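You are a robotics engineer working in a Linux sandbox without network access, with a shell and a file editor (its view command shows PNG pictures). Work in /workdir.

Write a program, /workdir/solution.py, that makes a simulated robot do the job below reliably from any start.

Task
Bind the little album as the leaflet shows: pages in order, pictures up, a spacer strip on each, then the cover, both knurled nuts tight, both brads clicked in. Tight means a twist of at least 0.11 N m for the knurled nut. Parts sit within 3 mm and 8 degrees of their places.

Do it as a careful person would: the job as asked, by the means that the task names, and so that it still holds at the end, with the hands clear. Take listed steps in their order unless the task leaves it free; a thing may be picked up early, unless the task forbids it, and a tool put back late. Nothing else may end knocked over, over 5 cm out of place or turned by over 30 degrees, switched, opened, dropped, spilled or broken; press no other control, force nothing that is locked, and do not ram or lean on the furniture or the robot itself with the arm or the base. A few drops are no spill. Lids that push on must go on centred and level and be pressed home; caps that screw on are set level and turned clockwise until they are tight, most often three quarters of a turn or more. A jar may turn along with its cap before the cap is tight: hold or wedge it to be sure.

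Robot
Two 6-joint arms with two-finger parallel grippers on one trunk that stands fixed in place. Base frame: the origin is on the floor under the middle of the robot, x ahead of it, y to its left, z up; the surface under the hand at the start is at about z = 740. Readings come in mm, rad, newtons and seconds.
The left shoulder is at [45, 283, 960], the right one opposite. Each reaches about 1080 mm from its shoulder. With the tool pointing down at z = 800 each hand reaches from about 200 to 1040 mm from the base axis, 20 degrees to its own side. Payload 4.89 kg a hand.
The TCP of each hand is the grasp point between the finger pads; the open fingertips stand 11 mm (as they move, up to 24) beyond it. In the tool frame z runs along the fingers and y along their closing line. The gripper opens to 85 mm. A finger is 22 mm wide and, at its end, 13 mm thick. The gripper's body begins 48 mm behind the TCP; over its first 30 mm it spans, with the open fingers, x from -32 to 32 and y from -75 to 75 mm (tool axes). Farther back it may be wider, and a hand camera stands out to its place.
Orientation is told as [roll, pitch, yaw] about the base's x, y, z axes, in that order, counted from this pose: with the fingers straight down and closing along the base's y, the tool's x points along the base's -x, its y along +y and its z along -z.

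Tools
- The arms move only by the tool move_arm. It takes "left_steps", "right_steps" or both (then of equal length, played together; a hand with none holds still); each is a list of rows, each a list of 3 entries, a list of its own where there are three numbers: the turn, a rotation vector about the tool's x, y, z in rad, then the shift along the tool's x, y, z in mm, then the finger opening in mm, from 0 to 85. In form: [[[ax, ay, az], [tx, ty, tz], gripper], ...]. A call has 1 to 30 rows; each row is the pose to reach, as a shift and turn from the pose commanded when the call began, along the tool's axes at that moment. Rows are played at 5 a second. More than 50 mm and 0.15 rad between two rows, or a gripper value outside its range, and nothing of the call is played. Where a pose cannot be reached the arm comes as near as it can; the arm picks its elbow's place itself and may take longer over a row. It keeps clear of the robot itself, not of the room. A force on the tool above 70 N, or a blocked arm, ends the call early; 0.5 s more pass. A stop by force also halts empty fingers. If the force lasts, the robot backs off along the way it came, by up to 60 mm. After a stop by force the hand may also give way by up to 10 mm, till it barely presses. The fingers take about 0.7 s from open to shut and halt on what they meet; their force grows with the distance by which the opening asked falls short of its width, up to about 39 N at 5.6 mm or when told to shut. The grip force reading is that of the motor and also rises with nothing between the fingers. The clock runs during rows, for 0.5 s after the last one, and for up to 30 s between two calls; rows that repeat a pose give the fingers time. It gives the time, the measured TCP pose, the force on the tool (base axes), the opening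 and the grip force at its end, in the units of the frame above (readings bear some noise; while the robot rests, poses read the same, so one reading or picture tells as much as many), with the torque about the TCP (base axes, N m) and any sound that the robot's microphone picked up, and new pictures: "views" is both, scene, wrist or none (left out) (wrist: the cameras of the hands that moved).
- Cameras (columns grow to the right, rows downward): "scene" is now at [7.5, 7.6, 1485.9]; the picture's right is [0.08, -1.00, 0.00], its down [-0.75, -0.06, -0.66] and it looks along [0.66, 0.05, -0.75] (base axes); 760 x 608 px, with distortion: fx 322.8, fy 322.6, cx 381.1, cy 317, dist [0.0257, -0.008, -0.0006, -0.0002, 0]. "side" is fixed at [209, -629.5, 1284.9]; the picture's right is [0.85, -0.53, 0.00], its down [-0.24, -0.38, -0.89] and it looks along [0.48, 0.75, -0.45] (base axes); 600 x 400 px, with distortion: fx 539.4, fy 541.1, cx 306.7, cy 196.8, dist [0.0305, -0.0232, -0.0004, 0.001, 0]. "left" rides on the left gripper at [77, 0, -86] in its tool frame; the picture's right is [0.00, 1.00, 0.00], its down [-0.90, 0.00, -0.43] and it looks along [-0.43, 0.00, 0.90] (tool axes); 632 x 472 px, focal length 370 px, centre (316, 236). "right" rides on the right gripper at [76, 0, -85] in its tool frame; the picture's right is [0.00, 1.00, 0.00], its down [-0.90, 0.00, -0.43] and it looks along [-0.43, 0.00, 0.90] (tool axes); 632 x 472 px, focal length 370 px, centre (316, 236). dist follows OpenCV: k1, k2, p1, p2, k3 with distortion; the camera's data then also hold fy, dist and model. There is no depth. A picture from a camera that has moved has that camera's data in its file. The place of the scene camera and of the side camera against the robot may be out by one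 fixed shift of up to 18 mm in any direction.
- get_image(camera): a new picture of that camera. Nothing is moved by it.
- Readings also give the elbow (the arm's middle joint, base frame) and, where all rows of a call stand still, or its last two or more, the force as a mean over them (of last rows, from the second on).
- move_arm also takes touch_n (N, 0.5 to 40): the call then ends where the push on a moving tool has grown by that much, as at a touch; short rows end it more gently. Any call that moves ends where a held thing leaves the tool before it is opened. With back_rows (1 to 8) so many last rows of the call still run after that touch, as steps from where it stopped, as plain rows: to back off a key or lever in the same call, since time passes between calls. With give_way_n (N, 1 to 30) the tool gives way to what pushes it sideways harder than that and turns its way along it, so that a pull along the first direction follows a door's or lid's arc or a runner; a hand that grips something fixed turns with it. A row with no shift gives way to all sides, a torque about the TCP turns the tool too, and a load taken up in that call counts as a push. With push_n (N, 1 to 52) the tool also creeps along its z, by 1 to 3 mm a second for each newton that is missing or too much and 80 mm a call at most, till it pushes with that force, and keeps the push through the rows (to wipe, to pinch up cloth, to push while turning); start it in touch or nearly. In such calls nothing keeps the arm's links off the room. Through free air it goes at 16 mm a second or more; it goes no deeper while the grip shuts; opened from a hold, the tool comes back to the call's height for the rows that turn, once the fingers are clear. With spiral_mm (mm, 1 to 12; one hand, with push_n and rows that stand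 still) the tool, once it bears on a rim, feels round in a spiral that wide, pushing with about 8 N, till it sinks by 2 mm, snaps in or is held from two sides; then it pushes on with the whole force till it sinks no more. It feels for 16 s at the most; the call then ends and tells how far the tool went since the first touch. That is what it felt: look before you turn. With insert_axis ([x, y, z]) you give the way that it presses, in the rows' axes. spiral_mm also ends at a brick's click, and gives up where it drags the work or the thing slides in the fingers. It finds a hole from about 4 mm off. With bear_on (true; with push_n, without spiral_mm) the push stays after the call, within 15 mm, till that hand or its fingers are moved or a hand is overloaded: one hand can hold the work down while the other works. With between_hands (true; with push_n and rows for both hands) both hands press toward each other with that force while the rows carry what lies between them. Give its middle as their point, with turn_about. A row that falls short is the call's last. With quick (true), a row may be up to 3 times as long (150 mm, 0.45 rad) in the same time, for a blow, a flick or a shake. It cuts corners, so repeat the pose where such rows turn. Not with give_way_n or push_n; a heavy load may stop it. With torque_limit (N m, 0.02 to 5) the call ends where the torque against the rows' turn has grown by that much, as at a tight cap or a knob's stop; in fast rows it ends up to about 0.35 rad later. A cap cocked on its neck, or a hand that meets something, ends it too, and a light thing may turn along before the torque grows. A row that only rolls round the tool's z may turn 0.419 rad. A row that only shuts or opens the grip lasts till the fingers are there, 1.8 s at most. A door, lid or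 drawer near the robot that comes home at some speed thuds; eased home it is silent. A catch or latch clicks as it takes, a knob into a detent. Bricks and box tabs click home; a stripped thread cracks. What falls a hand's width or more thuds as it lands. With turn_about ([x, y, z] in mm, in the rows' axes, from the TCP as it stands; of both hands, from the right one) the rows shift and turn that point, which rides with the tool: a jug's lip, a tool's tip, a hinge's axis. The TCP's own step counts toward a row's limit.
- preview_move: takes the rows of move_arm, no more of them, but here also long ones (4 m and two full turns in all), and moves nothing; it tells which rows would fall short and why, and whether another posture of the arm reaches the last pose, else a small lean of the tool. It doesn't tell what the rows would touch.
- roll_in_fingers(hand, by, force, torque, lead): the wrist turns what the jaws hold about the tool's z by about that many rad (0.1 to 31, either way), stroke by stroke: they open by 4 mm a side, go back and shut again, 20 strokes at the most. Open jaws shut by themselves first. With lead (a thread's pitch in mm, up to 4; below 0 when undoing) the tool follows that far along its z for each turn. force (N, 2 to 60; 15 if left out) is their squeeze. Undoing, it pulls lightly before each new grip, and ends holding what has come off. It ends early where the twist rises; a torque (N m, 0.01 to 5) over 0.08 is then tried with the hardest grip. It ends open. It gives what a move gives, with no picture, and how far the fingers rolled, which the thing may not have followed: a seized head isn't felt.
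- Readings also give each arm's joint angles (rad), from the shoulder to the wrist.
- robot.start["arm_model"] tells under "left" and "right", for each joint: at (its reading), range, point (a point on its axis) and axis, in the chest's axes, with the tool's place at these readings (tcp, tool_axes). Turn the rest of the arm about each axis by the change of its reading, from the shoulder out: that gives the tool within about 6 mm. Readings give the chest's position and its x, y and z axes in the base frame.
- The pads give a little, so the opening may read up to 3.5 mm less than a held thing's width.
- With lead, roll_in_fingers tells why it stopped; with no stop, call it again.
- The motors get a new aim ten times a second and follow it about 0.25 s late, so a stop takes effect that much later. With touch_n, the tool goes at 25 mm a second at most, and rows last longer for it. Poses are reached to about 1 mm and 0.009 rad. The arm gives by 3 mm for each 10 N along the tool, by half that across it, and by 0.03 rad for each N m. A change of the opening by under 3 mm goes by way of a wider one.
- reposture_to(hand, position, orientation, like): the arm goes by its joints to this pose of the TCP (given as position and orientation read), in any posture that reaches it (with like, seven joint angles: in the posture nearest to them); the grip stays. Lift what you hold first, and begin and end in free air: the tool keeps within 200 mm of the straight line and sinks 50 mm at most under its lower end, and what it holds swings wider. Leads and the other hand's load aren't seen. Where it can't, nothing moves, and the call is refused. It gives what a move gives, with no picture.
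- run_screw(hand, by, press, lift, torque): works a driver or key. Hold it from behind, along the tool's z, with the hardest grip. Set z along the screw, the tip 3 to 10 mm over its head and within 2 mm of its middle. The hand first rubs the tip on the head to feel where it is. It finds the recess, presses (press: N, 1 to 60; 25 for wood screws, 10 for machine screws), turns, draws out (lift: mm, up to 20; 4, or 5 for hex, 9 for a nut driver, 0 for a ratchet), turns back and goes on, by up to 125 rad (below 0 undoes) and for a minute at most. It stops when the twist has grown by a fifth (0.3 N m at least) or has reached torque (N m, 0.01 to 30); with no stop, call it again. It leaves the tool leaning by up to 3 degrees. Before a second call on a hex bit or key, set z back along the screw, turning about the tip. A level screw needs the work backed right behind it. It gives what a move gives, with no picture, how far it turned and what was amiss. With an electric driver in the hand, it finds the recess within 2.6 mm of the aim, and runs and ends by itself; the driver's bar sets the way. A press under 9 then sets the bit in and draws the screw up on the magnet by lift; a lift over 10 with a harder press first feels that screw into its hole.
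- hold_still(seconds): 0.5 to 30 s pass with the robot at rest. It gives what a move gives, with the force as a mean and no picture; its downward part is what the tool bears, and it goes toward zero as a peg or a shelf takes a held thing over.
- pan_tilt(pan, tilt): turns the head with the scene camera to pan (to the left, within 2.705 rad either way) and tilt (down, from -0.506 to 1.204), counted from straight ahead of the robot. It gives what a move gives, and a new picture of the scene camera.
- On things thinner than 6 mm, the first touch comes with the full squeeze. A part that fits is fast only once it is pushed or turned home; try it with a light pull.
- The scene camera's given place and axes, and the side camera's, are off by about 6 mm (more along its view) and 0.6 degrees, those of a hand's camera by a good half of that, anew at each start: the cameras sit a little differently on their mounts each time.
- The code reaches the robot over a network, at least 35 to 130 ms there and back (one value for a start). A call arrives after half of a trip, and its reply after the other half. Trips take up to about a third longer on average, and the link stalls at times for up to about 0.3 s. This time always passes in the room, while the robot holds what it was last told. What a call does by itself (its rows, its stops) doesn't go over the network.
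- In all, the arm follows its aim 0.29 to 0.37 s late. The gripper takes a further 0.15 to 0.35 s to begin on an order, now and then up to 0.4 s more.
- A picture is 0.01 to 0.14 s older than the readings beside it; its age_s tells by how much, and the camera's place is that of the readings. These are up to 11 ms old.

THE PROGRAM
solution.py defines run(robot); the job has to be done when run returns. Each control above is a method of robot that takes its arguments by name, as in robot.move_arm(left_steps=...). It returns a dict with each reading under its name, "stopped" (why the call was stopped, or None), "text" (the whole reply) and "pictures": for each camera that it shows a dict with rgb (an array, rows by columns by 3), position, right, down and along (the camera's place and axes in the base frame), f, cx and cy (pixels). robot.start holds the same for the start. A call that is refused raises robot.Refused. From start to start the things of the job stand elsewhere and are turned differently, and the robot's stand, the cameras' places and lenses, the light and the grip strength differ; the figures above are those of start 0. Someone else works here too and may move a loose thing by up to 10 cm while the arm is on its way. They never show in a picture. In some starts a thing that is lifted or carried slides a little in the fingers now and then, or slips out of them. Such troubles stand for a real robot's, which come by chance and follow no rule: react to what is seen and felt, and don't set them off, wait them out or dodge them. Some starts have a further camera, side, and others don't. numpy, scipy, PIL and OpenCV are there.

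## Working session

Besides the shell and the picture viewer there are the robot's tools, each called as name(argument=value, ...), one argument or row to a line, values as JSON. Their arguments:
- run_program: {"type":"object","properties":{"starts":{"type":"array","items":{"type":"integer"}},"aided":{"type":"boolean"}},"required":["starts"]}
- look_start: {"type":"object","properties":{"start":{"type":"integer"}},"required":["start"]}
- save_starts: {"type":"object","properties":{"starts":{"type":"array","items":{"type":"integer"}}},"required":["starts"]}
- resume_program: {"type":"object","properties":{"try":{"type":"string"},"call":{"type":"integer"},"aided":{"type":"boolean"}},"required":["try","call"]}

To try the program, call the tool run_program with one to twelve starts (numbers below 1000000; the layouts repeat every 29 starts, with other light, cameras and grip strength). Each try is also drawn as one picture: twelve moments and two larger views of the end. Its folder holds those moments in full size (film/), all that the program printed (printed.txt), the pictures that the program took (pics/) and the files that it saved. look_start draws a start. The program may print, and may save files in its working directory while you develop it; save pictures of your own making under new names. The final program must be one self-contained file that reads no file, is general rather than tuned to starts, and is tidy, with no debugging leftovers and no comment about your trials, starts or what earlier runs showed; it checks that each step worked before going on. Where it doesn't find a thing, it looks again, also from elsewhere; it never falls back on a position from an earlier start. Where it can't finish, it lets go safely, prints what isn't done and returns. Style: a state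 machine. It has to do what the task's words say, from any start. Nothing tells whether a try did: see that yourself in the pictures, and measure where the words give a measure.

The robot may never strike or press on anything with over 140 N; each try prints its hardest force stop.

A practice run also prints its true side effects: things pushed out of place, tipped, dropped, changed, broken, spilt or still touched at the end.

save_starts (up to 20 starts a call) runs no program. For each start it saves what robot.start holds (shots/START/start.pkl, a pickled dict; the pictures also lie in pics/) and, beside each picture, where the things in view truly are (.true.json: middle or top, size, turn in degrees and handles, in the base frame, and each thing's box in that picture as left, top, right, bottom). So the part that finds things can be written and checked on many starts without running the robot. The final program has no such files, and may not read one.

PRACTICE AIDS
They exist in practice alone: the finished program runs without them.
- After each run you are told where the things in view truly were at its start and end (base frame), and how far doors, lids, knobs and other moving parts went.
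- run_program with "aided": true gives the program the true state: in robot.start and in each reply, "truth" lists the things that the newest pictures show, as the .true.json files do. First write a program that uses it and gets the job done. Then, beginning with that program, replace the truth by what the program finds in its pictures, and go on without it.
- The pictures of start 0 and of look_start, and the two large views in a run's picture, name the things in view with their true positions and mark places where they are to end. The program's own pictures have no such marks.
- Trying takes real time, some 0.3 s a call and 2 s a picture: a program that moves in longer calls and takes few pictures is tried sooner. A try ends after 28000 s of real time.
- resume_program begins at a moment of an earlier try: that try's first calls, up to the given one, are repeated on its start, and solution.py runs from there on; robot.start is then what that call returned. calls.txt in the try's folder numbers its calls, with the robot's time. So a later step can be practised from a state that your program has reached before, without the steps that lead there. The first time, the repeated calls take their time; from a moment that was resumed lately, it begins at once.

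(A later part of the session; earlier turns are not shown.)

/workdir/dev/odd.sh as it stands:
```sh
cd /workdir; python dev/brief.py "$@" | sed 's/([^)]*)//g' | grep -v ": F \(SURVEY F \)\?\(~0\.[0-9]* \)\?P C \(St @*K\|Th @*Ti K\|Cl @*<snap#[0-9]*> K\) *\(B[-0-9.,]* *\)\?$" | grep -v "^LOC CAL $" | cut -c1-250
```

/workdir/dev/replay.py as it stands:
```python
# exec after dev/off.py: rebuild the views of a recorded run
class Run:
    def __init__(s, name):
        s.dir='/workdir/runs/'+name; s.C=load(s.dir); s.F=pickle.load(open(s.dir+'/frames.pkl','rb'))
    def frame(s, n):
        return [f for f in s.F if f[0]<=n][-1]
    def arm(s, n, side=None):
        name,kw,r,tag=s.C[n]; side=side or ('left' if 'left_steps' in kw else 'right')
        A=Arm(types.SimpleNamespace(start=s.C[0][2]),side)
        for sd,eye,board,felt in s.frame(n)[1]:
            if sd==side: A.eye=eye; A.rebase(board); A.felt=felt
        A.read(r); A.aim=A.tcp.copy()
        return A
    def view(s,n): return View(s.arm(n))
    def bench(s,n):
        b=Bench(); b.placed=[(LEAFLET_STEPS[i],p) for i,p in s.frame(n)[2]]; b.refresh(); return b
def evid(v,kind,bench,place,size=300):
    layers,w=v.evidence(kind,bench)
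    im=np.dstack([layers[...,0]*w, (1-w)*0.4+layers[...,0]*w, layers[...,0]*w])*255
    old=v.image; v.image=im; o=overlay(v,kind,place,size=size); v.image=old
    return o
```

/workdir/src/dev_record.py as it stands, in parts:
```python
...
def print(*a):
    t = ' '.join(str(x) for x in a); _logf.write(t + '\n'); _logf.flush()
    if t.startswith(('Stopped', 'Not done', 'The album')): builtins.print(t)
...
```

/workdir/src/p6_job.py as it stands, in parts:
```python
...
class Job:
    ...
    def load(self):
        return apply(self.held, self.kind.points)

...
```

run_program(
  starts=[67,62,38,33,47,59],
  aided=true,
)

```text
start 67: the program ran to its end; ended at 1111 s after 471 calls; force stops 0; side effects: none; picture: runs/031_start67/film.png
truly, at the start (base frame, mm): red page middle [701.0, 300.0, 761.0], turned -90.0 degrees; spacer strip middle [626.0, -5.0, 751.0], turned -151.0 degrees; yellow page middle [598.0, 157.0, 761.0], turned -90.0 degrees; spacer strip middle [869.0, -289.0, 742.0], turned -88.0 degrees; blue page middle [804.0, 157.0, 761.0], turned -90.0 degrees; spacer strip middle [806.0, -370.0, 742.0], turned -176.0 degrees; green page middle [598.0, 300.0, 761.0], turned -90.0 degrees; spacer strip middle [682.0, -249.0, 751.0], turned -89.0 degrees; purple page middle [701.0, 157.0, 761.0], turned -90.0 degrees; spacer strip middle [784.0, -174.0, 751.0], turned -89.0 degrees; front cover middle [804.0, 300.0, 761.0], turned -90.0 degrees; knurled nut middle [658.0, -131.0, 755.0], turned -149.0 degrees; knurled nut middle [806.0, -232.0, 755.0], turned -129.0 degrees; daisy brad middle [608.0, -230.0, 757.0], turned -143.0 degrees; daisy brad middle [580.0, -149.0, 757.0], turned 29.0 degrees; back cover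 middle [733.0, 5.0, 778.0], turned -90.0 degrees
truly, at the end (base frame, mm): red page middle [731.0, 7.0, 758.0], turned -91.0 degrees; spacer strip middle [752.0, 6.0, 760.0], turned -91.0 degrees; yellow page middle [732.0, 7.0, 765.0], turned -91.0 degrees; spacer strip middle [751.0, 5.0, 781.0], turned -91.0 degrees; blue page middle [731.0, 6.0, 772.0], turned -91.0 degrees; spacer strip middle [751.0, 6.0, 788.0], turned -91.0 degrees; green page middle [731.0, 6.0, 779.0], turned -91.0 degrees; spacer strip middle [751.0, 6.0, 774.0], turned -91.0 degrees; purple page middle [732.0, 5.0, 786.0], turned -91.0 degrees; spacer strip middle [751.0, 6.0, 767.0], turned -91.0 degrees; front cover middle [732.0, 7.0, 792.0], turned -92.0 degrees; knurled nut middle [751.0, -30.0, 801.0], turned 134.0 degrees; knurled nut middle [752.0, 42.0, 801.0], turned 135.0 degrees; daisy brad middle [716.0, -34.0, 798.0], turned -152.0 degrees; daisy brad middle [719.0, 48.0, 798.0], turned 29.0 degrees; folded teal baby t-shirt middle [707.0, -656.0, 770.0], turned -89.0 degrees
The album is bound.

start 62: the program ran to its end; ended at 1733 s after 782 calls; force stops 0; side effects: none; picture: runs/031_start62/film.png
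truly, at the start (base frame, mm): red page middle [601.0, 200.0, 761.0], turned -90.0 degrees; spacer strip middle [531.0, -465.0, 749.0], turned -40.0 degrees; yellow page middle [498.0, 57.0, 761.0], turned -90.0 degrees; spacer strip middle [414.0, -112.0, 742.0], turned 93.0 degrees; blue page middle [704.0, 57.0, 761.0], turned -90.0 degrees; spacer strip middle [685.0, -485.0, 748.0], turned -80.0 degrees; green page middle [498.0, 200.0, 761.0], turned -90.0 degrees; spacer strip middle [614.0, -398.0, 751.0], turned -76.0 degrees; purple page middle [601.0, 57.0, 761.0], turned -90.0 degrees; spacer strip middle [723.0, -197.0, 760.0], turned -107.0 degrees; front cover middle [704.0, 200.0, 761.0], turned -90.0 degrees; knurled nut middle [577.0, -171.0, 755.0], turned 60.0 degrees; knurled nut middle [480.0, -121.0, 755.0], turned -17.0 degrees; daisy brad middle [757.0, -357.0, 757.0], turned -149.0 degrees; daisy brad middle [453.0, -428.0, 757.0], turned 136.0 degrees; back cover middle [633.0, -95.0, 778.0], turned -90.0 degrees
truly, at the end (base frame, mm): red page middle [631.0, -96.0, 758.0], turned -91.0 degrees; spacer strip middle [651.0, -96.0, 781.0], turned 88.0 degrees; yellow page middle [631.0, -97.0, 765.0], turned -91.0 degrees; spacer strip middle [651.0, -97.0, 767.0], turned 89.0 degrees; blue page middle [631.0, -96.0, 772.0], turned -92.0 degrees; spacer strip middle [652.0, -97.0, 788.0], turned 89.0 degrees; green page middle [631.0, -97.0, 779.0], turned -91.0 degrees; spacer strip middle [651.0, -96.0, 774.0], turned -91.0 degrees; purple page middle [631.0, -96.0, 786.0], turned -91.0 degrees; spacer strip middle [651.0, -97.0, 760.0], turned -91.0 degrees; front cover middle [632.0, -97.0, 792.0], turned -92.0 degrees; knurled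 nut middle [652.0, -61.0, 801.0], turned 43.0 degrees; knurled nut middle [651.0, -133.0, 801.0], turned 145.0 degrees; daisy brad middle [617.0, -138.0, 798.0], turned -154.0 degrees; daisy brad middle [619.0, -56.0, 798.0], turned 149.0 degrees; folded teal baby t-shirt middle [607.0, -756.0, 770.0], turned -89.0 degrees
The album is bound.

start 38: the program ran to its end; ended at 1053 s after 449 calls; force stops 0; side effects: none; picture: runs/031_start38/film.png
truly, at the start (base frame, mm): red page middle [701.0, 300.0, 761.0], turned -90.0 degrees; spacer strip middle [626.0, -5.0, 751.0], turned -151.0 degrees; yellow page middle [598.0, 157.0, 761.0], turned -90.0 degrees; spacer strip middle [869.0, -289.0, 742.0], turned -88.0 degrees; blue page middle [804.0, 157.0, 761.0], turned -90.0 degrees; spacer strip middle [806.0, -370.0, 742.0], turned -176.0 degrees; green page middle [598.0, 300.0, 761.0], turned -90.0 degrees; spacer strip middle [682.0, -249.0, 751.0], turned -89.0 degrees; purple page middle [701.0, 157.0, 761.0], turned -90.0 degrees; spacer strip middle [784.0, -174.0, 751.0], turned -89.0 degrees; front cover middle [804.0, 300.0, 761.0], turned -90.0 degrees; knurled nut middle [658.0, -131.0, 755.0], turned -149.0 degrees; knurled nut middle [806.0, -232.0, 755.0], turned -129.0 degrees; daisy brad middle [608.0, -230.0, 757.0], turned -143.0 degrees; daisy brad middle [580.0, -149.0, 757.0], turned 29.0 degrees; album project board middle [693.0, 5.0, 750.0], turned -90.0 degrees
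truly, at the end (base frame, mm): red page middle [730.0, 4.0, 758.0], turned -91.0 degrees; spacer strip middle [750.0, 4.0, 760.0], turned -91.0 degrees; yellow page middle [731.0, 5.0, 765.0], turned -91.0 degrees; spacer strip middle [750.0, 5.0, 781.0], turned -91.0 degrees; blue page middle [730.0, 5.0, 772.0], turned -92.0 degrees; spacer strip middle [750.0, 5.0, 788.0], turned -91.0 degrees; green page middle [730.0, 4.0, 779.0], turned -91.0 degrees; spacer strip middle [750.0, 5.0, 774.0], turned -91.0 degrees; purple page middle [731.0, 5.0, 786.0], turned -91.0 degrees; spacer strip middle [750.0, 5.0, 767.0], turned -91.0 degrees; front cover middle [730.0, 5.0, 792.0], turned -91.0 degrees; knurled nut middle [750.0, -32.0, 801.0], turned 137.0 degrees; knurled nut middle [751.0, 40.0, 801.0], turned 136.0 degrees; daisy brad middle [715.0, -35.0, 798.0], turned -149.0 degrees; daisy brad middle [717.0, 47.0, 798.0], turned 31.0 degrees; folded teal baby t-shirt middle [707.0, -656.0, 770.0], turned -89.0 degrees
The album is bound.

start 33: the program ran to its end; ended at 886 s after 283 calls; force stops 0; side effects: none; picture: runs/031_start33/film.png
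truly, at the start (base frame, mm): red page middle [601.0, 200.0, 761.0], turned -90.0 degrees; spacer strip middle [531.0, -465.0, 749.0], turned -40.0 degrees; yellow page middle [498.0, 57.0, 761.0], turned -90.0 degrees; spacer strip middle [414.0, -112.0, 742.0], turned 93.0 degrees; blue page middle [704.0, 57.0, 761.0], turned -90.0 degrees; spacer strip middle [685.0, -485.0, 748.0], turned -80.0 degrees; green page middle [498.0, 200.0, 761.0], turned -90.0 degrees; spacer strip middle [614.0, -398.0, 751.0], turned -76.0 degrees; purple page middle [601.0, 57.0, 761.0], turned -90.0 degrees; spacer strip middle [723.0, -197.0, 760.0], turned -107.0 degrees; front cover middle [704.0, 200.0, 761.0], turned -90.0 degrees; knurled nut middle [577.0, -171.0, 755.0], turned 60.0 degrees; knurled nut middle [480.0, -121.0, 755.0], turned -17.0 degrees; daisy brad middle [757.0, -357.0, 757.0], turned -149.0 degrees; daisy brad middle [453.0, -428.0, 757.0], turned 136.0 degrees; back cover middle [633.0, -95.0, 778.0], turned -90.0 degrees
truly, at the end (base frame, mm): red page middle [618.0, -95.0, 758.0], turned -90.0 degrees; spacer strip middle [638.0, -95.0, 773.0], turned -90.0 degrees; yellow page middle [619.0, -96.0, 765.0], turned -89.0 degrees; spacer strip middle [401.0, -125.0, 742.0], turned 90.0 degrees; blue page middle [618.0, -93.0, 772.0], turned -91.0 degrees; spacer strip middle [638.0, -95.0, 780.0], turned 90.0 degrees; green page middle [618.0, -95.0, 779.0], turned -90.0 degrees; spacer strip middle [638.0, -95.0, 767.0], turned -90.0 degrees; purple page middle [618.0, -94.0, 786.0], turned -90.0 degrees; spacer strip middle [638.0, -95.0, 760.0], turned -90.0 degrees; front cover middle [691.0, 201.0, 761.0], turned -90.0 degrees;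 knurled nut middle [564.0, -170.0, 755.0], turned 60.0 degrees; knurled nut middle [467.0, -120.0, 755.0], turned -17.0 degrees; daisy brad middle [782.0, -355.0, 748.0], turned -24.0 degrees; daisy brad middle [441.0, -428.0, 757.0], turned 136.0 degrees; folded teal baby t-shirt middle [608.0, -756.0, 770.0], turned -89.0 degrees
Stopped in SURVEY: no spacer strip was found
Not done: spacer strip, front cover, knurled nut, knurled nut, daisy brad, daisy brad

start 47: the program ran to its end; ended at 1176 s after 476 calls; force stops 0; side effects: none; picture: runs/031_start47/film.png
truly, at the start (base frame, mm): red page middle [751.0, 200.0, 761.0], turned -90.0 degrees; spacer strip middle [663.0, -64.0, 751.0], turned 57.0 degrees; yellow page middle [648.0, 57.0, 761.0], turned -90.0 degrees; spacer strip middle [625.0, -391.0, 751.0], turned 160.0 degrees; blue page middle [854.0, 57.0, 761.0], turned -90.0 degrees; spacer strip middle [923.0, -374.0, 747.0], turned -107.0 degrees; green page middle [648.0, 200.0, 761.0], turned -90.0 degrees; spacer strip middle [866.0, -206.0, 760.0], turned 65.0 degrees; purple page middle [751.0, 57.0, 761.0], turned -90.0 degrees; spacer strip middle [862.0, -306.0, 756.0], turned -168.0 degrees; front cover middle [854.0, 200.0, 761.0], turned -90.0 degrees; knurled nut middle [863.0, -142.0, 755.0], turned 129.0 degrees; knurled nut middle [839.0, -417.0, 755.0], turned -105.0 degrees; daisy brad middle [596.0, -232.0, 757.0], turned 65.0 degrees; daisy brad middle [615.0, -285.0, 757.0], turned 19.0 degrees; album project board middle [743.0, -95.0, 750.0], turned -90.0 degrees
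truly, at the end (base frame, mm): red page middle [783.0, -97.0, 758.0], turned -91.0 degrees; spacer strip middle [802.0, -96.0, 760.0], turned 89.0 degrees; yellow page middle [782.0, -96.0, 765.0], turned -91.0 degrees; spacer strip middle [802.0, -97.0, 788.0], turned -91.0 degrees; blue page middle [782.0, -96.0, 772.0], turned -90.0 degrees; spacer strip middle [803.0, -97.0, 781.0], turned -92.0 degrees; green page middle [783.0, -96.0, 779.0], turned -91.0 degrees; spacer strip middle [803.0, -96.0, 767.0], turned 89.0 degrees; purple page middle [783.0, -97.0, 786.0], turned -91.0 degrees; spacer strip middle [803.0, -96.0, 774.0], turned -91.0 degrees; front cover middle [783.0, -96.0, 792.0], turned -91.0 degrees; knurled nut middle [803.0, -61.0, 801.0], turned 0.0 degrees; knurled nut middle [802.0, -133.0, 801.0], turned -146.0 degrees; daisy brad middle [768.0, -137.0, 798.0], turned 89.0 degrees; daisy brad middle [770.0, -55.0, 798.0], turned 29.0 degrees; folded teal baby t-shirt middle [757.0, -756.0, 770.0], turned -89.0 degrees
The album is bound.

start 59: the program ran to its end; ended at 1289 s after 520 calls; force stops 0; side effects: none; picture: runs/031_start59/film.png
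truly, at the start (base frame, mm): red page middle [801.0, 200.0, 761.0], turned -90.0 degrees; spacer strip middle [694.0, -96.0, 751.0], turned -32.0 degrees; yellow page middle [698.0, 57.0, 761.0], turned -90.0 degrees; spacer strip middle [654.0, -306.0, 751.0], turned 107.0 degrees; blue page middle [904.0, 57.0, 761.0], turned -90.0 degrees; spacer strip middle [699.0, -157.0, 751.0], turned 153.0 degrees; green page middle [698.0, 200.0, 761.0], turned -90.0 degrees; spacer strip middle [924.0, -90.0, 751.0], turned -76.0 degrees; purple page middle [801.0, 57.0, 761.0], turned -90.0 degrees; spacer strip middle [909.0, -300.0, 759.0], turned 31.0 degrees; front cover middle [904.0, 200.0, 761.0], turned -90.0 degrees; knurled nut middle [700.0, -412.0, 755.0], turned -145.0 degrees; knurled nut middle [913.0, -440.0, 755.0], turned -21.0 degrees; daisy brad middle [979.0, -226.0, 752.0], turned -87.0 degrees; daisy brad middle [645.0, -409.0, 757.0], turned -8.0 degrees
truly, at the end (base frame, mm): red page middle [832.0, -94.0, 758.0], turned -91.0 degrees; spacer strip middle [853.0, -94.0, 767.0], turned -91.0 degrees; yellow page middle [833.0, -95.0, 765.0], turned -91.0 degrees; spacer strip middle [852.0, -96.0, 788.0], turned 89.0 degrees; blue page middle [833.0, -94.0, 772.0], turned -90.0 degrees; spacer strip middle [852.0, -94.0, 774.0], turned 90.0 degrees; green page middle [833.0, -94.0, 779.0], turned -91.0 degrees; spacer strip middle [852.0, -95.0, 760.0], turned -91.0 degrees; purple page middle [832.0, -94.0, 786.0], turned -91.0 degrees; spacer strip middle [852.0, -95.0, 781.0], turned 89.0 degrees; front cover middle [832.0, -96.0, 792.0], turned -91.0 degrees; knurled nut middle [852.0, -131.0, 801.0], turned 134.0 degrees; knurled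 nut middle [853.0, -59.0, 801.0], turned -124.0 degrees; daisy brad middle [818.0, -136.0, 798.0], turned -151.0 degrees; daisy brad middle [819.0, -54.0, 798.0], turned -31.0 degrees; folded teal baby t-shirt middle [807.0, -756.0, 770.0], turned -89.0 degrees
The album is bound.
```

```bash
cd /workdir; grep -h "measure" runs/031*/log.txt | cut -c1-260 | head -4; sh dev/odd.sh 031_start62 031_start33 031_start67 031_start38 031_start47 031_start59; grep -n "seen spacer\|shove\|plan \|SURVEY\|board\|before" runs/031_start33/log.txt | cut -c1-150 | sed -n 8,90p
```

```text
   #298 t738 r n15 g14 {'torque_limit': 0.07} [749.9, -31.1, 823.0] [0.0, -0.002, 0.936] w 21.0 35.1 F [0.2, -0.6, -0.2] Tz -0.06 ['stopped in row 7 (right hand): the torque grew by the amount asked; the commanded pose is now the measured one']
   #302 t749 r n25 g0 {'torque_limit': 0.22} [749.7, -31.6, 823.1] [0.0, -0.002, 0.588] w 23.1 40.0 F [0.4, 0.5, 0.0] Tz -0.03 ['stopped in row 14 (right hand): the torque grew by the amount asked; the commanded pose is now the measured on']
   #306 t756 r n25 g0 {'torque_limit': 0.22} [750.2, -31.3, 823.2] [0.0, -0.004, 0.899] w 21.2 40.0 F [0.9, 0.2, -1.2] Tz -0.2 ['stopped in row 10 (right hand): the torque grew by the amount asked; the commanded pose is now the measured on']
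   #357 t869 r n15 g14 {'torque_limit': 0.07} [749.5, 40.5, 823.5] [-0.003, 0.002, 1.529] w 21.5 38.4 F [-0.2, 0.2, 1.1] Tz -0.08 ['stopped in row 6 (right hand): the torque grew by the amount asked; the commanded pose is now the measured one']
== 031_start62
#46 spacer: F ~0.15 P ASIDE F P C St K B0.6,0.6  
#96 spacer: F DRAG F PUSH F P ASIDE F P C St @@K  
#203 spacer: F ~0.29 P ASIDE F P C St @K  
#254 spacer: F ~0.19 P ASIDE F P C St @K  
#310 knurle: F SURVEY F ~0.23 P ASIDE F ~0.27 P ASIDE F ~0.28 P ASIDE F ~0.25 P ASIDE F ~0.23 P ASIDE F ~0.23 P ASIDE F ~0.25 P ASIDE F ~0.25 P ASIDE F ~0.23 P ASIDE F P C Th Ti K  
#493 knurle: F ~0.44 P ASIDE F ~0.31 P ASIDE F ~0.28 P ASIDE F ~0.26 P ASIDE F ~0.24 P ASIDE F ~0.29 P ASIDE F ~0.24 P ASIDE F ~0.26 P ASIDE F ~0.25 P ASIDE F ~0.24 P ASIDE F ~0.26 P ASIDE F ~0.30 P F P C Th @Ti K B-1.8,-1.5  
#740 daisy: FIN The album is bound. cpu 209.65871667599998 
== 031_start33
#44 spacer: F ~0.16 P ASIDE F P C St @K B-2.2,-0.1  
#96 spacer: F DRAG F F P C St K  
#146 spacer: F ~0.29 P ASIDE F P C St @K  
#197 spacer: F ~0.25 P ASIDE F P C St K  
#247 spacer: F SURVEY F F SURVEY F F SURVEY F F SURVEY F SURVEY Traceback : Stopped in SURVEY: no spacer strip was found GIVEUP cpu 201.808248303 
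== 031_start67
#116 spacer: F ~0.15 P ASIDE F P C St @K  
#167 spacer: F DRAG F P C St @K  
#218 spacer: F DRAG F P C St K  
#428 daisy: FIN The album is bound. cpu 131.660314014 
== 031_start38
#150 spacer: F DRAG F P ASIDE F P C St K  
#203 spacer: F DRAG F P C St K  
#409 daisy: FIN The album is bound. cpu 125.362869914 
== 031_start47
#43 spacer: F P F P C St K  
#87 spacer: F ~0.16 P ASIDE F P C St @K B-0.2,-2.2  
#130 spacer: F ~0.65 P ASIDE F P C St @K  
#179 spacer: F ~0.37 P F DRAG F P C St K  
#436 daisy: FIN The album is bound. cpu 145.878532997 
== 031_start59
#47 spacer: F P ASIDE F P C St @K  
#166 spacer: F ~0.12 P ASIDE F P C St @K  
#213 spacer: F P C LOST#223 K  F ~0.84 ~0.90 P ASIDE F P C St K  
#410 daisy: F ~2.83 P ASIDE F P ASIDE F ~1.52 P ASIDE F P C Cl <snap#454> K  
#480 daisy: FIN The album is bound. cpu 167.888373878 
94: * seen spacer strip at [ 79.49 -39.74   2.  ] yaw 0.32 tilt 0.00 level True agr 0.98
96: * plan right at [ 79.49 -39.74  24.44] ang [-1.25  0.    0.  ] w 16.0 open 28.0 cost 0.4 -> seat [20.   0.  10.5] yaw 0.00 tilt 0.00
99: * before [0.11 0.03 0.  ] 0.001 0.993
119: * board [-2.17 -0.13 -0.   -0.07] 142 1.000
128: * plan left at [-135.22  152.07   26.8 ] ang [-1.57  0.    0.  ] w 56.0 open 68.0 cost 0.4 -> seat [ 0.   0.  14.1] yaw 0.00 tilt 0.00
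131: * before [-0.1  -0.06  0.  ] 0.001 0.967
153: * board [-4.4   0.12 -0.   -0.08] 174 0.906
160: * seen spacer strip at [-213.92  -16.95   -7.  ] yaw 0.02 tilt 0.00 level True agr 0.96
162: * shove True [-221.92  -17.15   19.2 ] [-1.55  0.    0.  ] [-235.64  -32.43   19.2 ]
172: * seen spacer strip at [-225.57  -29.84   -7.  ] yaw 0.00 tilt 0.00 level True agr 0.93
177: * seen spacer strip at [ -18.66 -302.99    2.  ] yaw 0.24 tilt 0.00 level True agr 0.98
179: * plan right at [ -18.66 -302.99   24.44] ang [-1.33  0.    0.  ] w 16.0 open 28.0 cost 0.5 -> seat [20.   0.  17.5] yaw 0.00 tilt 0.00
182: * before [ 0.3  -0.24  0.  ] 0.001 0.991
203: * board [ 0.21  0.01 -0.    0.03] 155 0.994
212: * plan left at [ 71.39 152.2   26.8 ] ang [-1.57  0.    0.  ] w 56.0 open 68.0 cost 0.4 -> seat [ 0.   0.  21.1] yaw 0.00 tilt 0.00
215: * before [-0.09 -0.04  0.  ] 0.001 0.967
237: * board [-3.78 -1.11 -0.    0.01] 165 1.000
244: * seen spacer strip at [-100.77 -371.57   -0.69] yaw 0.95 tilt 0.29 level False agr 0.97
246: * plan right at [ -67.71 -394.34   15.52] ang [-0.6   0.01  0.01] w 16.5 open 28.5 cost 5.6 -> ASIDE [-140.   -290.      5.13] yaw 0.31 tilt 0.27
249: * before [-0.05  0.03  0.  ] 0.000 0.975
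263: * seen spacer strip at [-141.33 -291.14    2.  ] yaw 0.31 tilt 0.00 level True agr 0.97
265: * plan right at [-141.33 -291.14   24.44] ang [-1.26  0.    0.  ] w 16.0 open 28.0 cost 0.5 -> seat [20.   0.  24.5] yaw 0.00 tilt 0.00
268: * before [0.3  0.02 0.  ] 0.000 0.990
291: * board [ 0.39 -0.14 -0.    0.01] 148 1.000
300: * plan left at [-134.    295.24   26.8 ] ang [-1.57  0.    0.  ] w 56.0 open 68.0 cost 0.4 -> seat [ 0.   0.  28.1] yaw 0.00 tilt 0.00
303: * before [-0.2  -0.14  0.  ] 0.002 0.970
321: * board [-3.42  1.58  0.    0.23] 165 1.000
328: * seen spacer strip at [  55.53 -391.69   -1.2 ] yaw 0.29 tilt 0.25 level False agr 0.96
330: * plan right at [  56.14 -393.62   17.19] ang [-1.26  0.1   0.03] w 16.5 open 28.5 cost 0.5 -> ASIDE [  50.   -310.      6.12] yaw 1.26 tilt 0.23
333: * before [0.38 0.11 0.  ] 0.001 0.955
347: * seen spacer strip at [  51.13 -310.61    2.  ] yaw 1.25 tilt 0.00 level True agr 0.97
349: * plan right at [  51.13 -310.61   24.44] ang [-0.32  0.    0.  ] w 16.0 open 28.0 cost 0.4 -> seat [20.   0.  31.5] yaw 3.14 tilt 0.00
352: * before [-0.02 -0.12  0.  ] 0.001 0.990
369: * board [-0.15  0.05 -0.    0.12] 99 1.000
378: * plan left at [-30.95 152.    26.8 ] ang [-1.57  0.    0.  ] w 56.0 open 68.0 cost 0.4 -> seat [ 0.   0.  35.1] yaw 0.00 tilt 0.00
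381: * before [-0.44 -0.08  0.  ] 0.002 0.965
404: * board [-0.07  0.1   0.   -0.  ] 167 0.994
408:SURVEY spacer strip #247
421: * seen spacer strip at [-218.23  -29.82   -7.  ] yaw -0.00 tilt 0.00 level True agr 0.95
424:SURVEY spacer strip #256
438: * seen spacer strip at [-218.48  -29.86   -7.  ] yaw -0.00 tilt 0.00 level True agr 0.94
441:SURVEY spacer strip #266
455: * seen spacer strip at [-218.64  -29.74   -7.  ] yaw 0.00 tilt 0.00 level True agr 0.94
458:SURVEY spacer strip #276
469:SURVEY spacer strip #283
478:Stopped in SURVEY: no spacer strip was found
```

```bash
cd /workdir && grep -h "\* measure" runs/031*/log.txt | cut -c1-250 | head -5; grep "\* cal" runs/031_start33/log.txt runs/031_start62/log.txt; sed -n '126,154p;210,238p' runs/031_start33/log.txt | cut -c1-250
```

```text
 * measure [[-91.0, 164.0, 146.0], (-0.029, np.float64(0.1), ''), (-0.059, np.float64(0.14), [-91.0, 158.0, 145.0]), (-0.089, np.float64(0.1), ''), (-0.118, np.float64(0.12), ''), (-0.146, np.float64(0.09), [-91.0, 153.0, 145.0]), (-0.179, np.float64
 * measure [[-91.0, 137.0, 145.0], (-0.036, np.float64(-0.02), ''), (-0.062, np.float64(-0.02), [-91.0, 137.0, 145.0]), (-0.094, np.float64(-0.03), ''), (-0.124, np.float64(-0.02), ''), (-0.151, np.float64(-0.08), [-91.0, 138.0, 147.0]), (-0.181, np.
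 * measure [[-90.0, 18.0, -139.0], (-0.029, np.float64(-0.02), ''), (-0.06, np.float64(0.05), [-91.0, 17.0, -143.0]), (-0.088, np.float64(0.04), ''), (-0.116, np.float64(0.06), ''), (-0.147, np.float64(0.02), [-91.0, 17.0, -144.0]), (-0.179, np.float
 * measure [[-91.0, 17.0, -146.0], (-0.03, np.float64(0.09), ''), (-0.057, np.float64(0.11), [-91.0, 17.0, -146.0]), (-0.09, np.float64(0.11), ''), (-0.114, np.float64(0.13), ''), (-0.147, np.float64(0.15), [-91.0, 15.0, -146.0]), (-0.181, np.float64
 * measure [[-90.0, 145.0, -100.0], (-0.028, np.float64(-0.03), ''), (-0.062, np.float64(-0.03), [-90.0, 144.0, -101.0]), (-0.086, np.float64(0.02), ''), (-0.121, np.float64(-0.05), ''), (-0.147, np.float64(-0.08), [-91.0, 144.0, -101.0]), (-0.185, n
runs/031_start33/log.txt: * cal right [632.99 -94.79 749.21] 0.003 1229 0.994 -0.106
runs/031_start33/log.txt: * cal left [633.04 -94.78 748.73] -0.002 1316 0.996 0.374
runs/031_start62/log.txt: * cal right [632.88 -94.79 749.55] -0.023 1251 0.982 -0.447
runs/031_start62/log.txt: * cal left [632.95 -94.67 748.16] -0.010 1302 0.986 0.944
 * seen yellow page at [-135.22  152.07   10.6 ] yaw 0.00 tilt 0.00 level True agr 0.96
PLAN yellow page #78
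 * plan left at [-135.22  152.07   26.8 ] ang [-1.57  0.    0.  ] w 56.0 open 68.0 cost 0.4 -> seat [ 0.   0.  14.1] yaw 0.00 tilt 0.00
PICK yellow page #78
   #78 t238 l n4 g68 {'views': 'wrist'} [497.2, 58.7, 804.1] [-0.002, 0.0, -1.571] w 67.8 0.0 F [-0.3, -0.1, -0.3] Tz -0.06 
 * before [-0.1  -0.06  0.  ] 0.001 0.967
   #79 t239 l n2 g68  [495.8, 57.6, 803.1] [-0.002, 0.0, -1.571] w 67.8 0.1 F [1.3, -0.3, 0.0] Tz -0.01 
   #80 t242 l n10 g68 {'touch_n': 3} [496.2, 56.8, 774.0] [-0.002, 0.0, -1.571] w 67.8 0.0 F [0.6, -0.2, 1.3] Tz 0.03 
   #81 t243 l n2 g68  [496.3, 56.4, 775.0] [-0.002, 0.0, -1.571] w 67.8 0.0 F [-0.5, -0.8, -0.5] Tz -0.01 
   #82 t244 l n2 g68  [496.5, 58.4, 776.2] [-0.002, 0.0, -1.571] w 67.8 0.1 F [-0.4, -0.4, -0.3] Tz 0.0 
   #83 t245 l n2 g68  [495.7, 58.5, 776.3] [-0.002, 0.0, -1.571] w 67.8 0.0 F [0.1, -0.1, 0.2] Tz 0.0 
   #84 t247 l n1 g48  [495.7, 58.5, 776.6] [-0.002, -0.002, -1.571] w 56.4 31.8 F [-0.4, -0.6, 0.3] Tz -0.02 
CARRY yellow page #85
   #85 t248 l n2 g48  [495.2, 57.6, 792.8] [0.0, 0.0, -1.571] w 56.4 32.3 F [-0.1, 0.0, 0.1] Tz 0.02 
   #86 t250 l n7 g48 {'views': 'wrist'} [631.4, -93.3, 833.5] [-0.002, 0.0, -1.571] w 56.4 31.9 F [-0.1, 1.0, -0.2] Tz -0.01 
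 * in hand [-0.23 -0.12  0.  ] 0.004 0.944 7288.120 7173.636
   #87 t252 l n2 g48  [631.2, -94.2, 833.4] [-0.002, 0.0, -1.571] w 56.4 32.0 F [0.3, -0.6, -0.1] Tz 0.0 
STACK yellow page #88
   #88 t254 l n18 g48 {'touch_n': 4} [630.7, -94.2, 824.8] [-0.002, 0.0, -1.571] w 56.4 32.2 F [-0.5, -0.1, -0.8] Tz 0.03 ['stopped in row 5 (left hand): the force on the tool changed by as much as was asked; the commanded pose now li']
   #89 t275 l n5 g48 {'push_n': 6, 'spiral_mm': 3} [627.8, -95.6, 779.8] [0.009, 0.002, -1.552] w 56.4 31.7 F [-4.1, 4.4, 3.3] Tz -0.22 ['the left tool went since the first touch: [-3.4, -1.3, -0.4]']
   #90 t277 l n1 g64  [627.6, -95.5, 779.9] [0.009, 0.002, -1.552] w 63.8 0.0 F [0.0, -0.2, -0.1] Tz -0.01 
CHECK yellow page #91
   #91 t278 l n2 g64  [628.4, -95.4, 805.3] [0.01, 0.002, -1.56] w 63.8 0.0 F [-0.5, -0.2, -0.1] Tz -0.02 
   #92 t280 l n3 g0  [654.5, -93.9, 845.6] [0.005, 0.002, -1.579] w 0.0 33.0 F [0.1, -0.2, 0.5] Tz -0.03 
   #93 t285 l n21 g0 {'touch_n': 3} [654.4, -95.1, 788.6] [0.005, 0.002, -1.579] w 0.0 31.2 F [-0.8, 0.2, 2.1] Tz 0.0 ['stopped in row 21 (left hand): the force on the tool changed by as much as was asked; the commanded pose now l']
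   #94 t286 l n2 g0  [654.3, -95.2, 814.4] [0.005, 0.002, -1.579] w 0.0 33.4 F [-0.5, 0.3, 0.0] Tz 0.01 
   #95 t288 l n4 g28 {'views': 'wrist'} [633.8, -130.8, 866.6] [0.005, 0.002, -1.579] w 28.0 0.0 F [0.3, 0.0, 1.0] Tz 0.01 
 * board [-4.4   0.12 -0.   -0.08] 174 0.906
 * check yellow page -0.400 [ 1.32 -1.67] 0.016 0.968
 * seen blue page at [ 71.39 152.2   10.6 ] yaw -0.00 tilt 0.00 level True agr 0.95
PLAN blue page #128
 * plan left at [ 71.39 152.2   26.8 ] ang [-1.57  0.    0.  ] w 56.0 open 68.0 cost 0.4 -> seat [ 0.   0.  21.1] yaw 0.00 tilt 0.00
PICK blue page #128
   #128 t403 l n4 g68 {'views': 'wrist'} [698.2, 56.2, 802.3] [0.0, 0.0, -1.578] w 67.8 0.2 F [-1.1, -1.0, -1.1] Tz 0.03 
 * before [-0.09 -0.04  0.  ] 0.001 0.967
   #129 t405 l n2 g68  [698.4, 57.1, 803.7] [0.0, 0.0, -1.578] w 67.8 0.0 F [-0.7, -0.4, 1.2] Tz 0.0 
   #130 t408 l n10 g68 {'touch_n': 3} [698.1, 57.9, 776.8] [0.0, 0.0, -1.578] w 67.8 0.1 F [-1.2, -0.6, -0.1] Tz -0.02 
   #131 t409 l n2 g68  [699.1, 57.6, 775.9] [0.0, 0.0, -1.578] w 67.8 0.0 F [-0.4, 0.0, 0.5] Tz 0.01 
   #132 t410 l n2 g68  [698.2, 56.9, 775.9] [0.0, 0.0, -1.569] w 67.8 0.1 F [0.3, -0.2, -0.3] Tz 0.03 
   #133 t411 l n1 g48  [698.1, 56.9, 775.9] [0.0, 0.0, -1.569] w 56.0 31.8 F [0.1, -0.2, -0.5] Tz 0.0 
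CARRY blue page #134
   #134 t413 l n3 g48  [698.2, 57.7, 809.1] [0.0, 0.0, -1.569] w 56.0 32.1 F [0.4, -0.9, 0.4] Tz -0.01 
   #135 t415 l n6 g48 {'views': 'wrist'} [626.4, -97.0, 832.1] [0.0, 0.0, -1.569] w 56.0 31.9 F [-0.3, 0.1, -0.1] Tz 0.01 
 * in hand [-0.14 -0.05 -0.  ] 0.002 0.938 1366.409 1333.287
   #136 t416 l n2 g48  [625.8, -94.6, 833.4] [0.0, 0.0, -1.578] w 56.0 32.2 F [0.6, -1.6, -0.6] Tz 0.01 
   #137 t418 l n2 g48  [626.9, -94.8, 833.1] [0.0, 0.0, -1.578] w 56.0 32.3 F [0.2, -0.1, -0.5] Tz 0.02 
STACK blue page #138
   #138 t420 l n16 g48 {'touch_n': 4} [627.1, -94.1, 813.8] [0.0, 0.0, -1.578] w 56.0 32.9 F [0.0, -0.8, -1.2] Tz -0.03 ['stopped in row 9 (left hand): the force on the tool changed by as much as was asked; the commanded pose now li']
   #139 t440 l n5 g48 {'push_n': 6, 'spiral_mm': 3} [622.6, -95.9, 786.3] [0.009, 0.004, -1.585] w 56.0 32.2 F [0.9, 0.0, 6.4] Tz -0.04 ['the left tool went since the first touch: [-4.4, -1.7, -0.1]']
   #140 t442 l n1 g64  [622.5, -95.9, 786.3] [0.009, 0.002, -1.585] w 64.0 0.1 F [-0.8, -0.2, 0.6] Tz 0.0 
CHECK blue page #141
   #141 t443 l n4 g64  [622.4, -95.4, 828.5] [0.009, 0.002, -1.585] w 64.0 0.0 F [0.2, 0.2, 0.4] Tz 0.01 
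   #142 t445 l n3 g0  [648.4, -94.2, 844.7] [-0.003, -0.005, -1.565] w 0.2 33.3 F [-0.7, 0.0, 0.1] Tz -0.03 
   #143 t450 l n18 g0 {'touch_n': 3} [647.7, -95.3, 795.4] [-0.003, -0.005, -1.565] w 0.2 30.7 F [-1.0, -0.8, 1.7] Tz -0.04 ['stopped in row 18 (left hand): the force on the tool changed by as much as was asked; the commanded pose now l']
   #144 t451 l n2 g0  [648.4, -94.4, 815.0] [-0.003, -0.005, -1.565] w 0.2 33.0 F [-0.8, 0.1, 0.6] Tz -0.01 
   #145 t452 l n4 g28 {'views': 'wrist'} [629.9, -129.5, 876.0] [-0.003, -0.004, -1.565] w 28.0 0.0 F [-0.9, 0.6, -0.3] Tz -0.02 
 * board [-3.78 -1.11 -0.    0.01] 165 1.000
 * check blue page -0.600 [0.42 0.47] -0.013 0.935
```

```bash
cd /workdir && grep -h "\* cal" runs/03[01]*/log.txt | awk '{print $3,$(NF-3),$(NF-2),$(NF-1),$NF}' | paste - - ; python - <<'EOF'
import re,glob
n=[0,0,0]
for f in sorted(glob.glob('runs/03[01]*/log.txt')):
    st=None
    for l in open(f):
        if l[0].isupper(): st=l.split()[0]
        m=re.search(r'first touch: \[(.*?), (.*?), (.*?)\]',l)
        if m and st=='STACK':
            x,y,z=map(float,m.groups()); n[0]+=1; n[1]+= z>-2; n[2]+= z>-2 and (x*x+y*y)**.5>2
print(n)
EOF
grep -h "\* measure" runs/031*/log.txt | sed 's/np.float64//g' | python -c "
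import sys,re
for l in sys.stdin:
    r=eval(l.split('measure')[1]); print(r[0],[(t[1]) for t in r[1:]],[t[2] for t in r[1:] if t[2]][-1])"
grep -n "seen knurled" runs/031_start62/log.txt | head -5; python dev/collect.py 'runs/031*' | tail -1; ls tmp/ds/nut | grep 031_start62 | head -30 | xargs
```

```text
right -0.007 1255 0.987 0.066	left -0.000 1304 0.991 1.271
right 0.013 1274 0.990 1.146	left 0.000 1319 0.991 0.488
right -0.000 1278 0.988 0.745	left 0.001 1331 0.994 0.622
right -0.009 1277 0.976 0.614	left -0.007 1355 0.996 0.277
right 0.007 1150 0.986 0.546	left 0.011 1211 0.987 -0.092
right 0.006 1222 0.986 -0.123	left -0.002 1326 0.990 0.743
right 0.004 1257 0.990 0.497	left -0.004 1325 0.982 0.547
right -0.008 1290 0.993 -0.514	left 0.008 1302 0.983 0.483
right 0.003 1229 0.994 -0.106	left -0.002 1316 0.996 0.374
right 0.011 1264 0.994 0.568	left -0.002 1347 0.997 0.790
right -0.007 1220 0.989 0.987	left -0.005 1318 0.989 0.367
right 0.002 1270 0.989 0.801	left -0.004 1311 0.981 0.859
right -0.023 1251 0.982 -0.447	left -0.010 1302 0.986 0.944
right -0.013 1291 0.986 0.591	left 0.001 1353 0.997 0.650
[80, 17, 14]
[-91.0, 164.0, 146.0] [0.1, 0.14, 0.1, 0.12, 0.09, 0.1, 0.07, 0.04, 0.09, 0.05, 0.06, 0.08, 0.1, 0.09] [-91.0, 137.0, 145.0]
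[-91.0, 137.0, 145.0] [-0.02, -0.02, -0.03, -0.02, -0.08, 0.01, 0.07, 0.11, 0.1, 0.07, 0.13, 0.13, 0.11, 0.14] [-91.0, 137.0, 136.0]
[-90.0, 18.0, -139.0] [-0.02, 0.05, 0.04, 0.06, 0.02, 0.05, 0.05, 0.04, 0.04, 0.02, -0.01, 0.04, 0.01, 0.01] [-91.0, 17.0, -146.0]
[-91.0, 17.0, -146.0] [0.09, 0.11, 0.11, 0.13, 0.15, 0.12, 0.15, 0.16, 0.17, 0.18, 0.21, 0.17, 0.14, 0.13] [-91.0, 0.0, -146.0]
[-90.0, 145.0, -100.0] [-0.03, -0.03, 0.02, -0.05, -0.08, -0.08, -0.02, 0.03, -0.02, 0.05, 0.03, 0.05, 0.13, 0.02] [-91.0, 134.0, -101.0]
[-91.0, 134.0, -101.0] [0.08, 0.05, 0.08, 0.1, 0.04, 0.06, 0.06, 0.08, 0.09, 0.07, 0.1, 0.11, 0.12, 0.11] [-91.0, 134.0, -124.0]
[-92.0, 48.0, 169.0] [0.0, 0.03, 0.03, 0.04, 0.02, 0.04, 0.05, 0.03, 0.06, 0.08, 0.02, 0.09, 0.08, 0.08] [-92.0, 47.0, 145.0]
[-92.0, 47.0, 145.0] [0.11, 0.06, 0.11, 0.07, 0.1, 0.01, 0.06, 0.05, 0.01, 0.0, 0.08, 0.07, 0.12, 0.09] [-92.0, 43.0, 145.0]
[-91.0, 152.0, 159.0] [-0.02, 0.05, 0.05, 0.06, 0.09, 0.05, 0.12, 0.05, 0.1, 0.1, 0.09, 0.1, 0.11, 0.1] [-92.0, 134.0, 158.0]
[-92.0, 134.0, 158.0] [0.04, 0.05, 0.06, 0.04, 0.08, 0.06, 0.04, 0.05, 0.1, 0.09, 0.06, 0.06, 0.06, 0.06] [-92.0, 134.0, 135.0]
519: * seen knurled nut at [-152.99  -28.92    7.17] yaw -0.00 tilt 0.23 level False agr 0.94
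538: * seen knurled nut at [-147.98  -29.33    6.54] yaw 1.52 tilt 0.27 level False agr 0.92
556: * seen knurled nut at [-136.74  -27.63    6.98] yaw -0.05 tilt 0.28 level False agr 0.91
576: * seen knurled nut at [-131.95  -27.26    6.65] yaw -0.00 tilt 0.25 level False agr 0.93
596: * seen knurled nut at [-128.14  -29.28    6.33] yaw 0.79 tilt 0.23 level False agr 0.92
031_start33 17; 031_start38 18; 031_start47 21; 031_start59 23; 031_start62 42; 031_start67 18; 031_start62_0317.pkl 031_start62_0329.pkl 031_start62_0340.pkl 031_start62_0353.pkl 031_start62_0366.pkl 031_start62_0379.pkl 031_start62_0392.pkl 031_start62_0404.pkl 031_start62_0416.pkl 031_start62_0428.pkl 031_start62_0493.pkl 031_start62_0507.pkl 031_start62_0523.pkl 031_start62_0536.pkl 031_start62_0547.pkl 031_start62_0559.pkl 031_start62_0571.pkl 031_start62_0584.pkl 031_start62_0595.pkl 031_start62_0608.pkl 031_start62_0620.pkl 031_start62_0632.pkl 031_start62_0635.pkl
```

```bash
cd /workdir && cat dev/exp_ladder.py; grep -l "ladder" runs/*/log.txt; grep -h "\* ladder" runs/*/log.txt | sed 's/np.float64//g' | cut -c1-700 | head -20
```

```text
LEAFLET_STEPS[:] = LEAFLET_STEPS[:-2]
def _exp(self):
    for k, (x, y) in enumerate(POSTS):
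        post = pose([x, y, COVER_TOP + 4.5 + tip_reach(22)], hand_axes(0)); arm = self.use_arm_for(x, y)
        arm.travel(shifted(post, 20 * UP), self.bench, opening=31.0); arm.lower(post[2, 3], touch=3); arm.settle(post)
        def truth():
            arm.play([arm.aim], views='wrist')
            return [(t.get('yaw'), t['centre'][2]) for t in arm.reply.get('truth') or [] if t['name'] == 'front cover' or t['name'] == 'knurled nut' and abs((inv(arm.board) @ [*t['centre'], 1])[1] - y) < 5]
        def mean(n=6):
            v = []
            for _ in range(n): arm.play([arm.aim]); v.append(arm.torque[2])
            return np.round(v, 2)
        def said(r):
            return [l for l in r['text'].split('\n') if not l.startswith(('left', 'right', 'chest', 'head', 'truth', 'time'))]
        note('measure start', truth(), mean())
        if k == 1:
            for tq in (0.11, 0.13, 0.18):
                r = self.robot.roll_in_fingers(hand=arm.side, by=3.0, force=39, torque=tq, lead=0.8); arm.read(r); arm.aim = arm.tcp.copy(); arm.opening = 31.0
                note('measure roll', tq, said(r), truth())
        for limit in (0.05, 0.08, 0.11, 0.14, 0.17, 0.2, 0.24, 0.28, 0.33, 0.4, 0.5, 0.6):
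            if arm.twist(arm.aim) < -1.2: arm.roll(-math.pi)
            arm.settle(pose(post[:3, 3], hand_axes(hand_angles(arm.aim)[0])), within=0.7)
            arm.grip(0.0); w0 = arm.width; a0 = hand_angles(arm.tcp)[0]
            st = arm.roll(1.2, step=0.04, lead=THREAD_PITCH, torque_limit=limit); t1 = arm.torque[2]; w1 = arm.width; g = arm.grip_force
            a1 = hand_angles(arm.tcp)[0]; heard = [l for l in said(arm.reply) if 'torque grew' not in l]
            m = mean(2); arm.grip(31.0)
            note('measure', limit, 'hand turned %.0f' % math.degrees(wrap(a0 - a1)), 'w', w0, w1, 'g', g, 'T', t1, m, st[:20], heard, truth())
    return State.END
Job.finish = _exp
```

```bash
cd /workdir && grep -h -B1 "\* stroke [123]" runs/031_start{67,38,47}/log.txt | grep -v "^--" | sed 's/\[.stopped in row \([0-9]*\).*/row \1/' | cut -c1-200 | paste - - | head -24; cat runs/031_start67/printed.txt | tail -5; ls runs/031_start67; python - <<'EOF'
import pickle
C=pickle.load(open('/workdir/runs/031_start67/calls2.pkl','rb'))
for c in C[::-1]:
    if c[2].get('truth'):
        print([t for t in c[2]['truth'] if 'nut' in t['name'] or 'brad' in t['name']]); break
EOF
```

```text
   #314 t796 r n15 g14 {'torque_limit': 0.07} [752.0, -30.2, 823.8] [0.002, -0.002, 1.342] w 21.1 21.7 F [-0.2, -0.1, 0.6] Tz -0.07 row 6	 * stroke 1 0.998
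   #320 t807 r n25 g0 {'torque_limit': 0.18445} [751.4, -29.4, 823.3] [-0.002, -0.002, 0.773] w 21.1 21.9 F [0.3, -0.1, -0.5] Tz -0.07 row 11	 * stroke 2 0.427
   #325 t813 r n25 g0 {'torque_limit': 0.1887} [751.2, -30.0, 824.1] [-0.004, 0.002, 1.232] w 22.7 21.8 F [0.5, 0.8, -0.2] Tz -0.03 row 3	 * stroke 3 0.886
   #378 t931 r n15 g14 {'torque_limit': 0.07} [751.8, 41.7, 823.6] [-0.002, -0.002, 1.346] w 21.3 21.6 F [-0.5, -0.5, 0.5] Tz -0.07 row 7	 * stroke 1 0.918
   #382 t940 r n25 g0 {'torque_limit': 0.18615} [752.0, 41.7, 823.5] [0.0, 0.0, 0.879] w 21.3 22.0 F [-0.8, -0.3, 0.1] Tz -0.07 row 11	 * stroke 2 0.451
   #386 t945 r n25 g0 {'torque_limit': 0.18275000000000002} [752.0, 41.8, 823.5] [0.0, 0.0, 1.377] w 22.6 21.9 F [-0.1, -0.1, -0.2] Tz -0.06 row 3	 * stroke 3 0.949
   #298 t738 r n15 g14 {'torque_limit': 0.07} [749.9, -31.1, 823.0] [0.0, -0.002, 0.936] w 21.0 35.1 F [0.2, -0.6, -0.2] Tz -0.06 row 7	 * stroke 1 0.592
   #302 t749 r n25 g0 {'torque_limit': 0.22} [749.7, -31.6, 823.1] [0.0, -0.002, 0.588] w 23.1 40.0 F [0.4, 0.5, 0.0] Tz -0.03 row 14	 * stroke 2 0.244
   #306 t756 r n25 g0 {'torque_limit': 0.22} [750.2, -31.3, 823.2] [0.0, -0.004, 0.899] w 21.2 40.0 F [0.9, 0.2, -1.2] Tz -0.2 row 10	 * stroke 3 0.556
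   #357 t869 r n15 g14 {'torque_limit': 0.07} [749.5, 40.5, 823.5] [-0.003, 0.002, 1.529] w 21.5 38.4 F [-0.2, 0.2, 1.1] Tz -0.08 row 6	 * stroke 1 1.101
   #361 t880 r n25 g0 {'torque_limit': 0.22} [750.4, 40.4, 823.5] [-0.005, 0.003, 0.637] w 22.1 39.1 F [0.4, 0.0, 0.3] Tz 0.14 row 15	 * stroke 2 0.209
   #367 t887 r n25 g0 {'torque_limit': 0.22} [750.2, 40.4, 823.8] [-0.004, 0.007, 1.293] w 21.9 39.6 F [1.1, 0.4, 0.2] Tz 0.13 row 4	 * stroke 3 0.864
   #323 t857 r n15 g14 {'torque_limit': 0.07} [801.8, -133.3, 822.9] [0.0, -0.004, 2.283] w 23.3 25.3 F [0.3, 0.5, 0.8] Tz -0.06 row 3	 * stroke 1 2.084
   #329 t870 r n25 g0 {'torque_limit': 0.22} [802.8, -133.2, 823.7] [0.0, 0.004, 0.372] w 21.3 30.9 F [0.1, -0.5, -0.7] Tz -0.02 row 15	 * stroke 2 0.171
   #333 t876 r n25 g0 {'torque_limit': 0.22} [802.9, -133.1, 823.7] [0.0, 0.001, 1.107] w 21.1 31.3 F [1.5, -0.4, 0.7] Tz -0.19 row 4	 * stroke 3 0.906
   #386 t994 r n15 g14 {'torque_limit': 0.07} [802.5, -60.4, 824.4] [0.002, 0.002, 1.0] w 23.1 26.4 F [-0.5, -0.6, 0.2] Tz -0.1 row 7	 * stroke 1 0.711
   #391 t1005 r n25 g0 {'torque_limit': 0.22} [803.0, -61.1, 823.7] [0.002, 0.002, 0.678] w 21.7 31.1 F [0.1, 0.0, -0.2] Tz 0.08 row 12	 * stroke 2 0.390
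   #395 t1010 r n25 g0 {'torque_limit': 0.22} [802.9, -60.9, 823.8] [0.002, 0.002, 1.257] w 22.7 30.7 F [-1.0, 0.9, 0.0] Tz -0.11 row 3	 * stroke 3 0.969
The album is bound.
calls.txt
calls0.pkl
calls1.pkl
calls2.pkl
film
film.png
frames.pkl
log.txt
pics
printed.txt
solution.py
[{'name': 'knurled nut', 'centre': [751.0, -30.0, 801.0], 'size': [23.0, 23.0, 12.0], 'yaw': 134.0, 'tilt': 0, 'foot_top_z': [795.0, 807.0]}, {'name': 'knurled nut', 'centre': [752.0, 42.0, 801.0], 'size': [23.0, 23.0, 12.0], 'yaw': 135.0, 'tilt': 0, 'foot_top_z': [795.0, 807.0]}, {'name': 'daisy brad', 'centre': [716.0, -34.0, 798.0], 'size': [21.0, 18.0, 16.0], 'yaw': -152.0, 'tilt': 0, 'foot_top_z': [790.0, 806.0]}, {'name': 'daisy brad', 'centre': [719.0, 48.0, 798.0], 'size': [21.0, 18.0, 16.0], 'yaw': 29.0, 'tilt': 0, 'foot_top_z': [790.0, 806.0]}]
```

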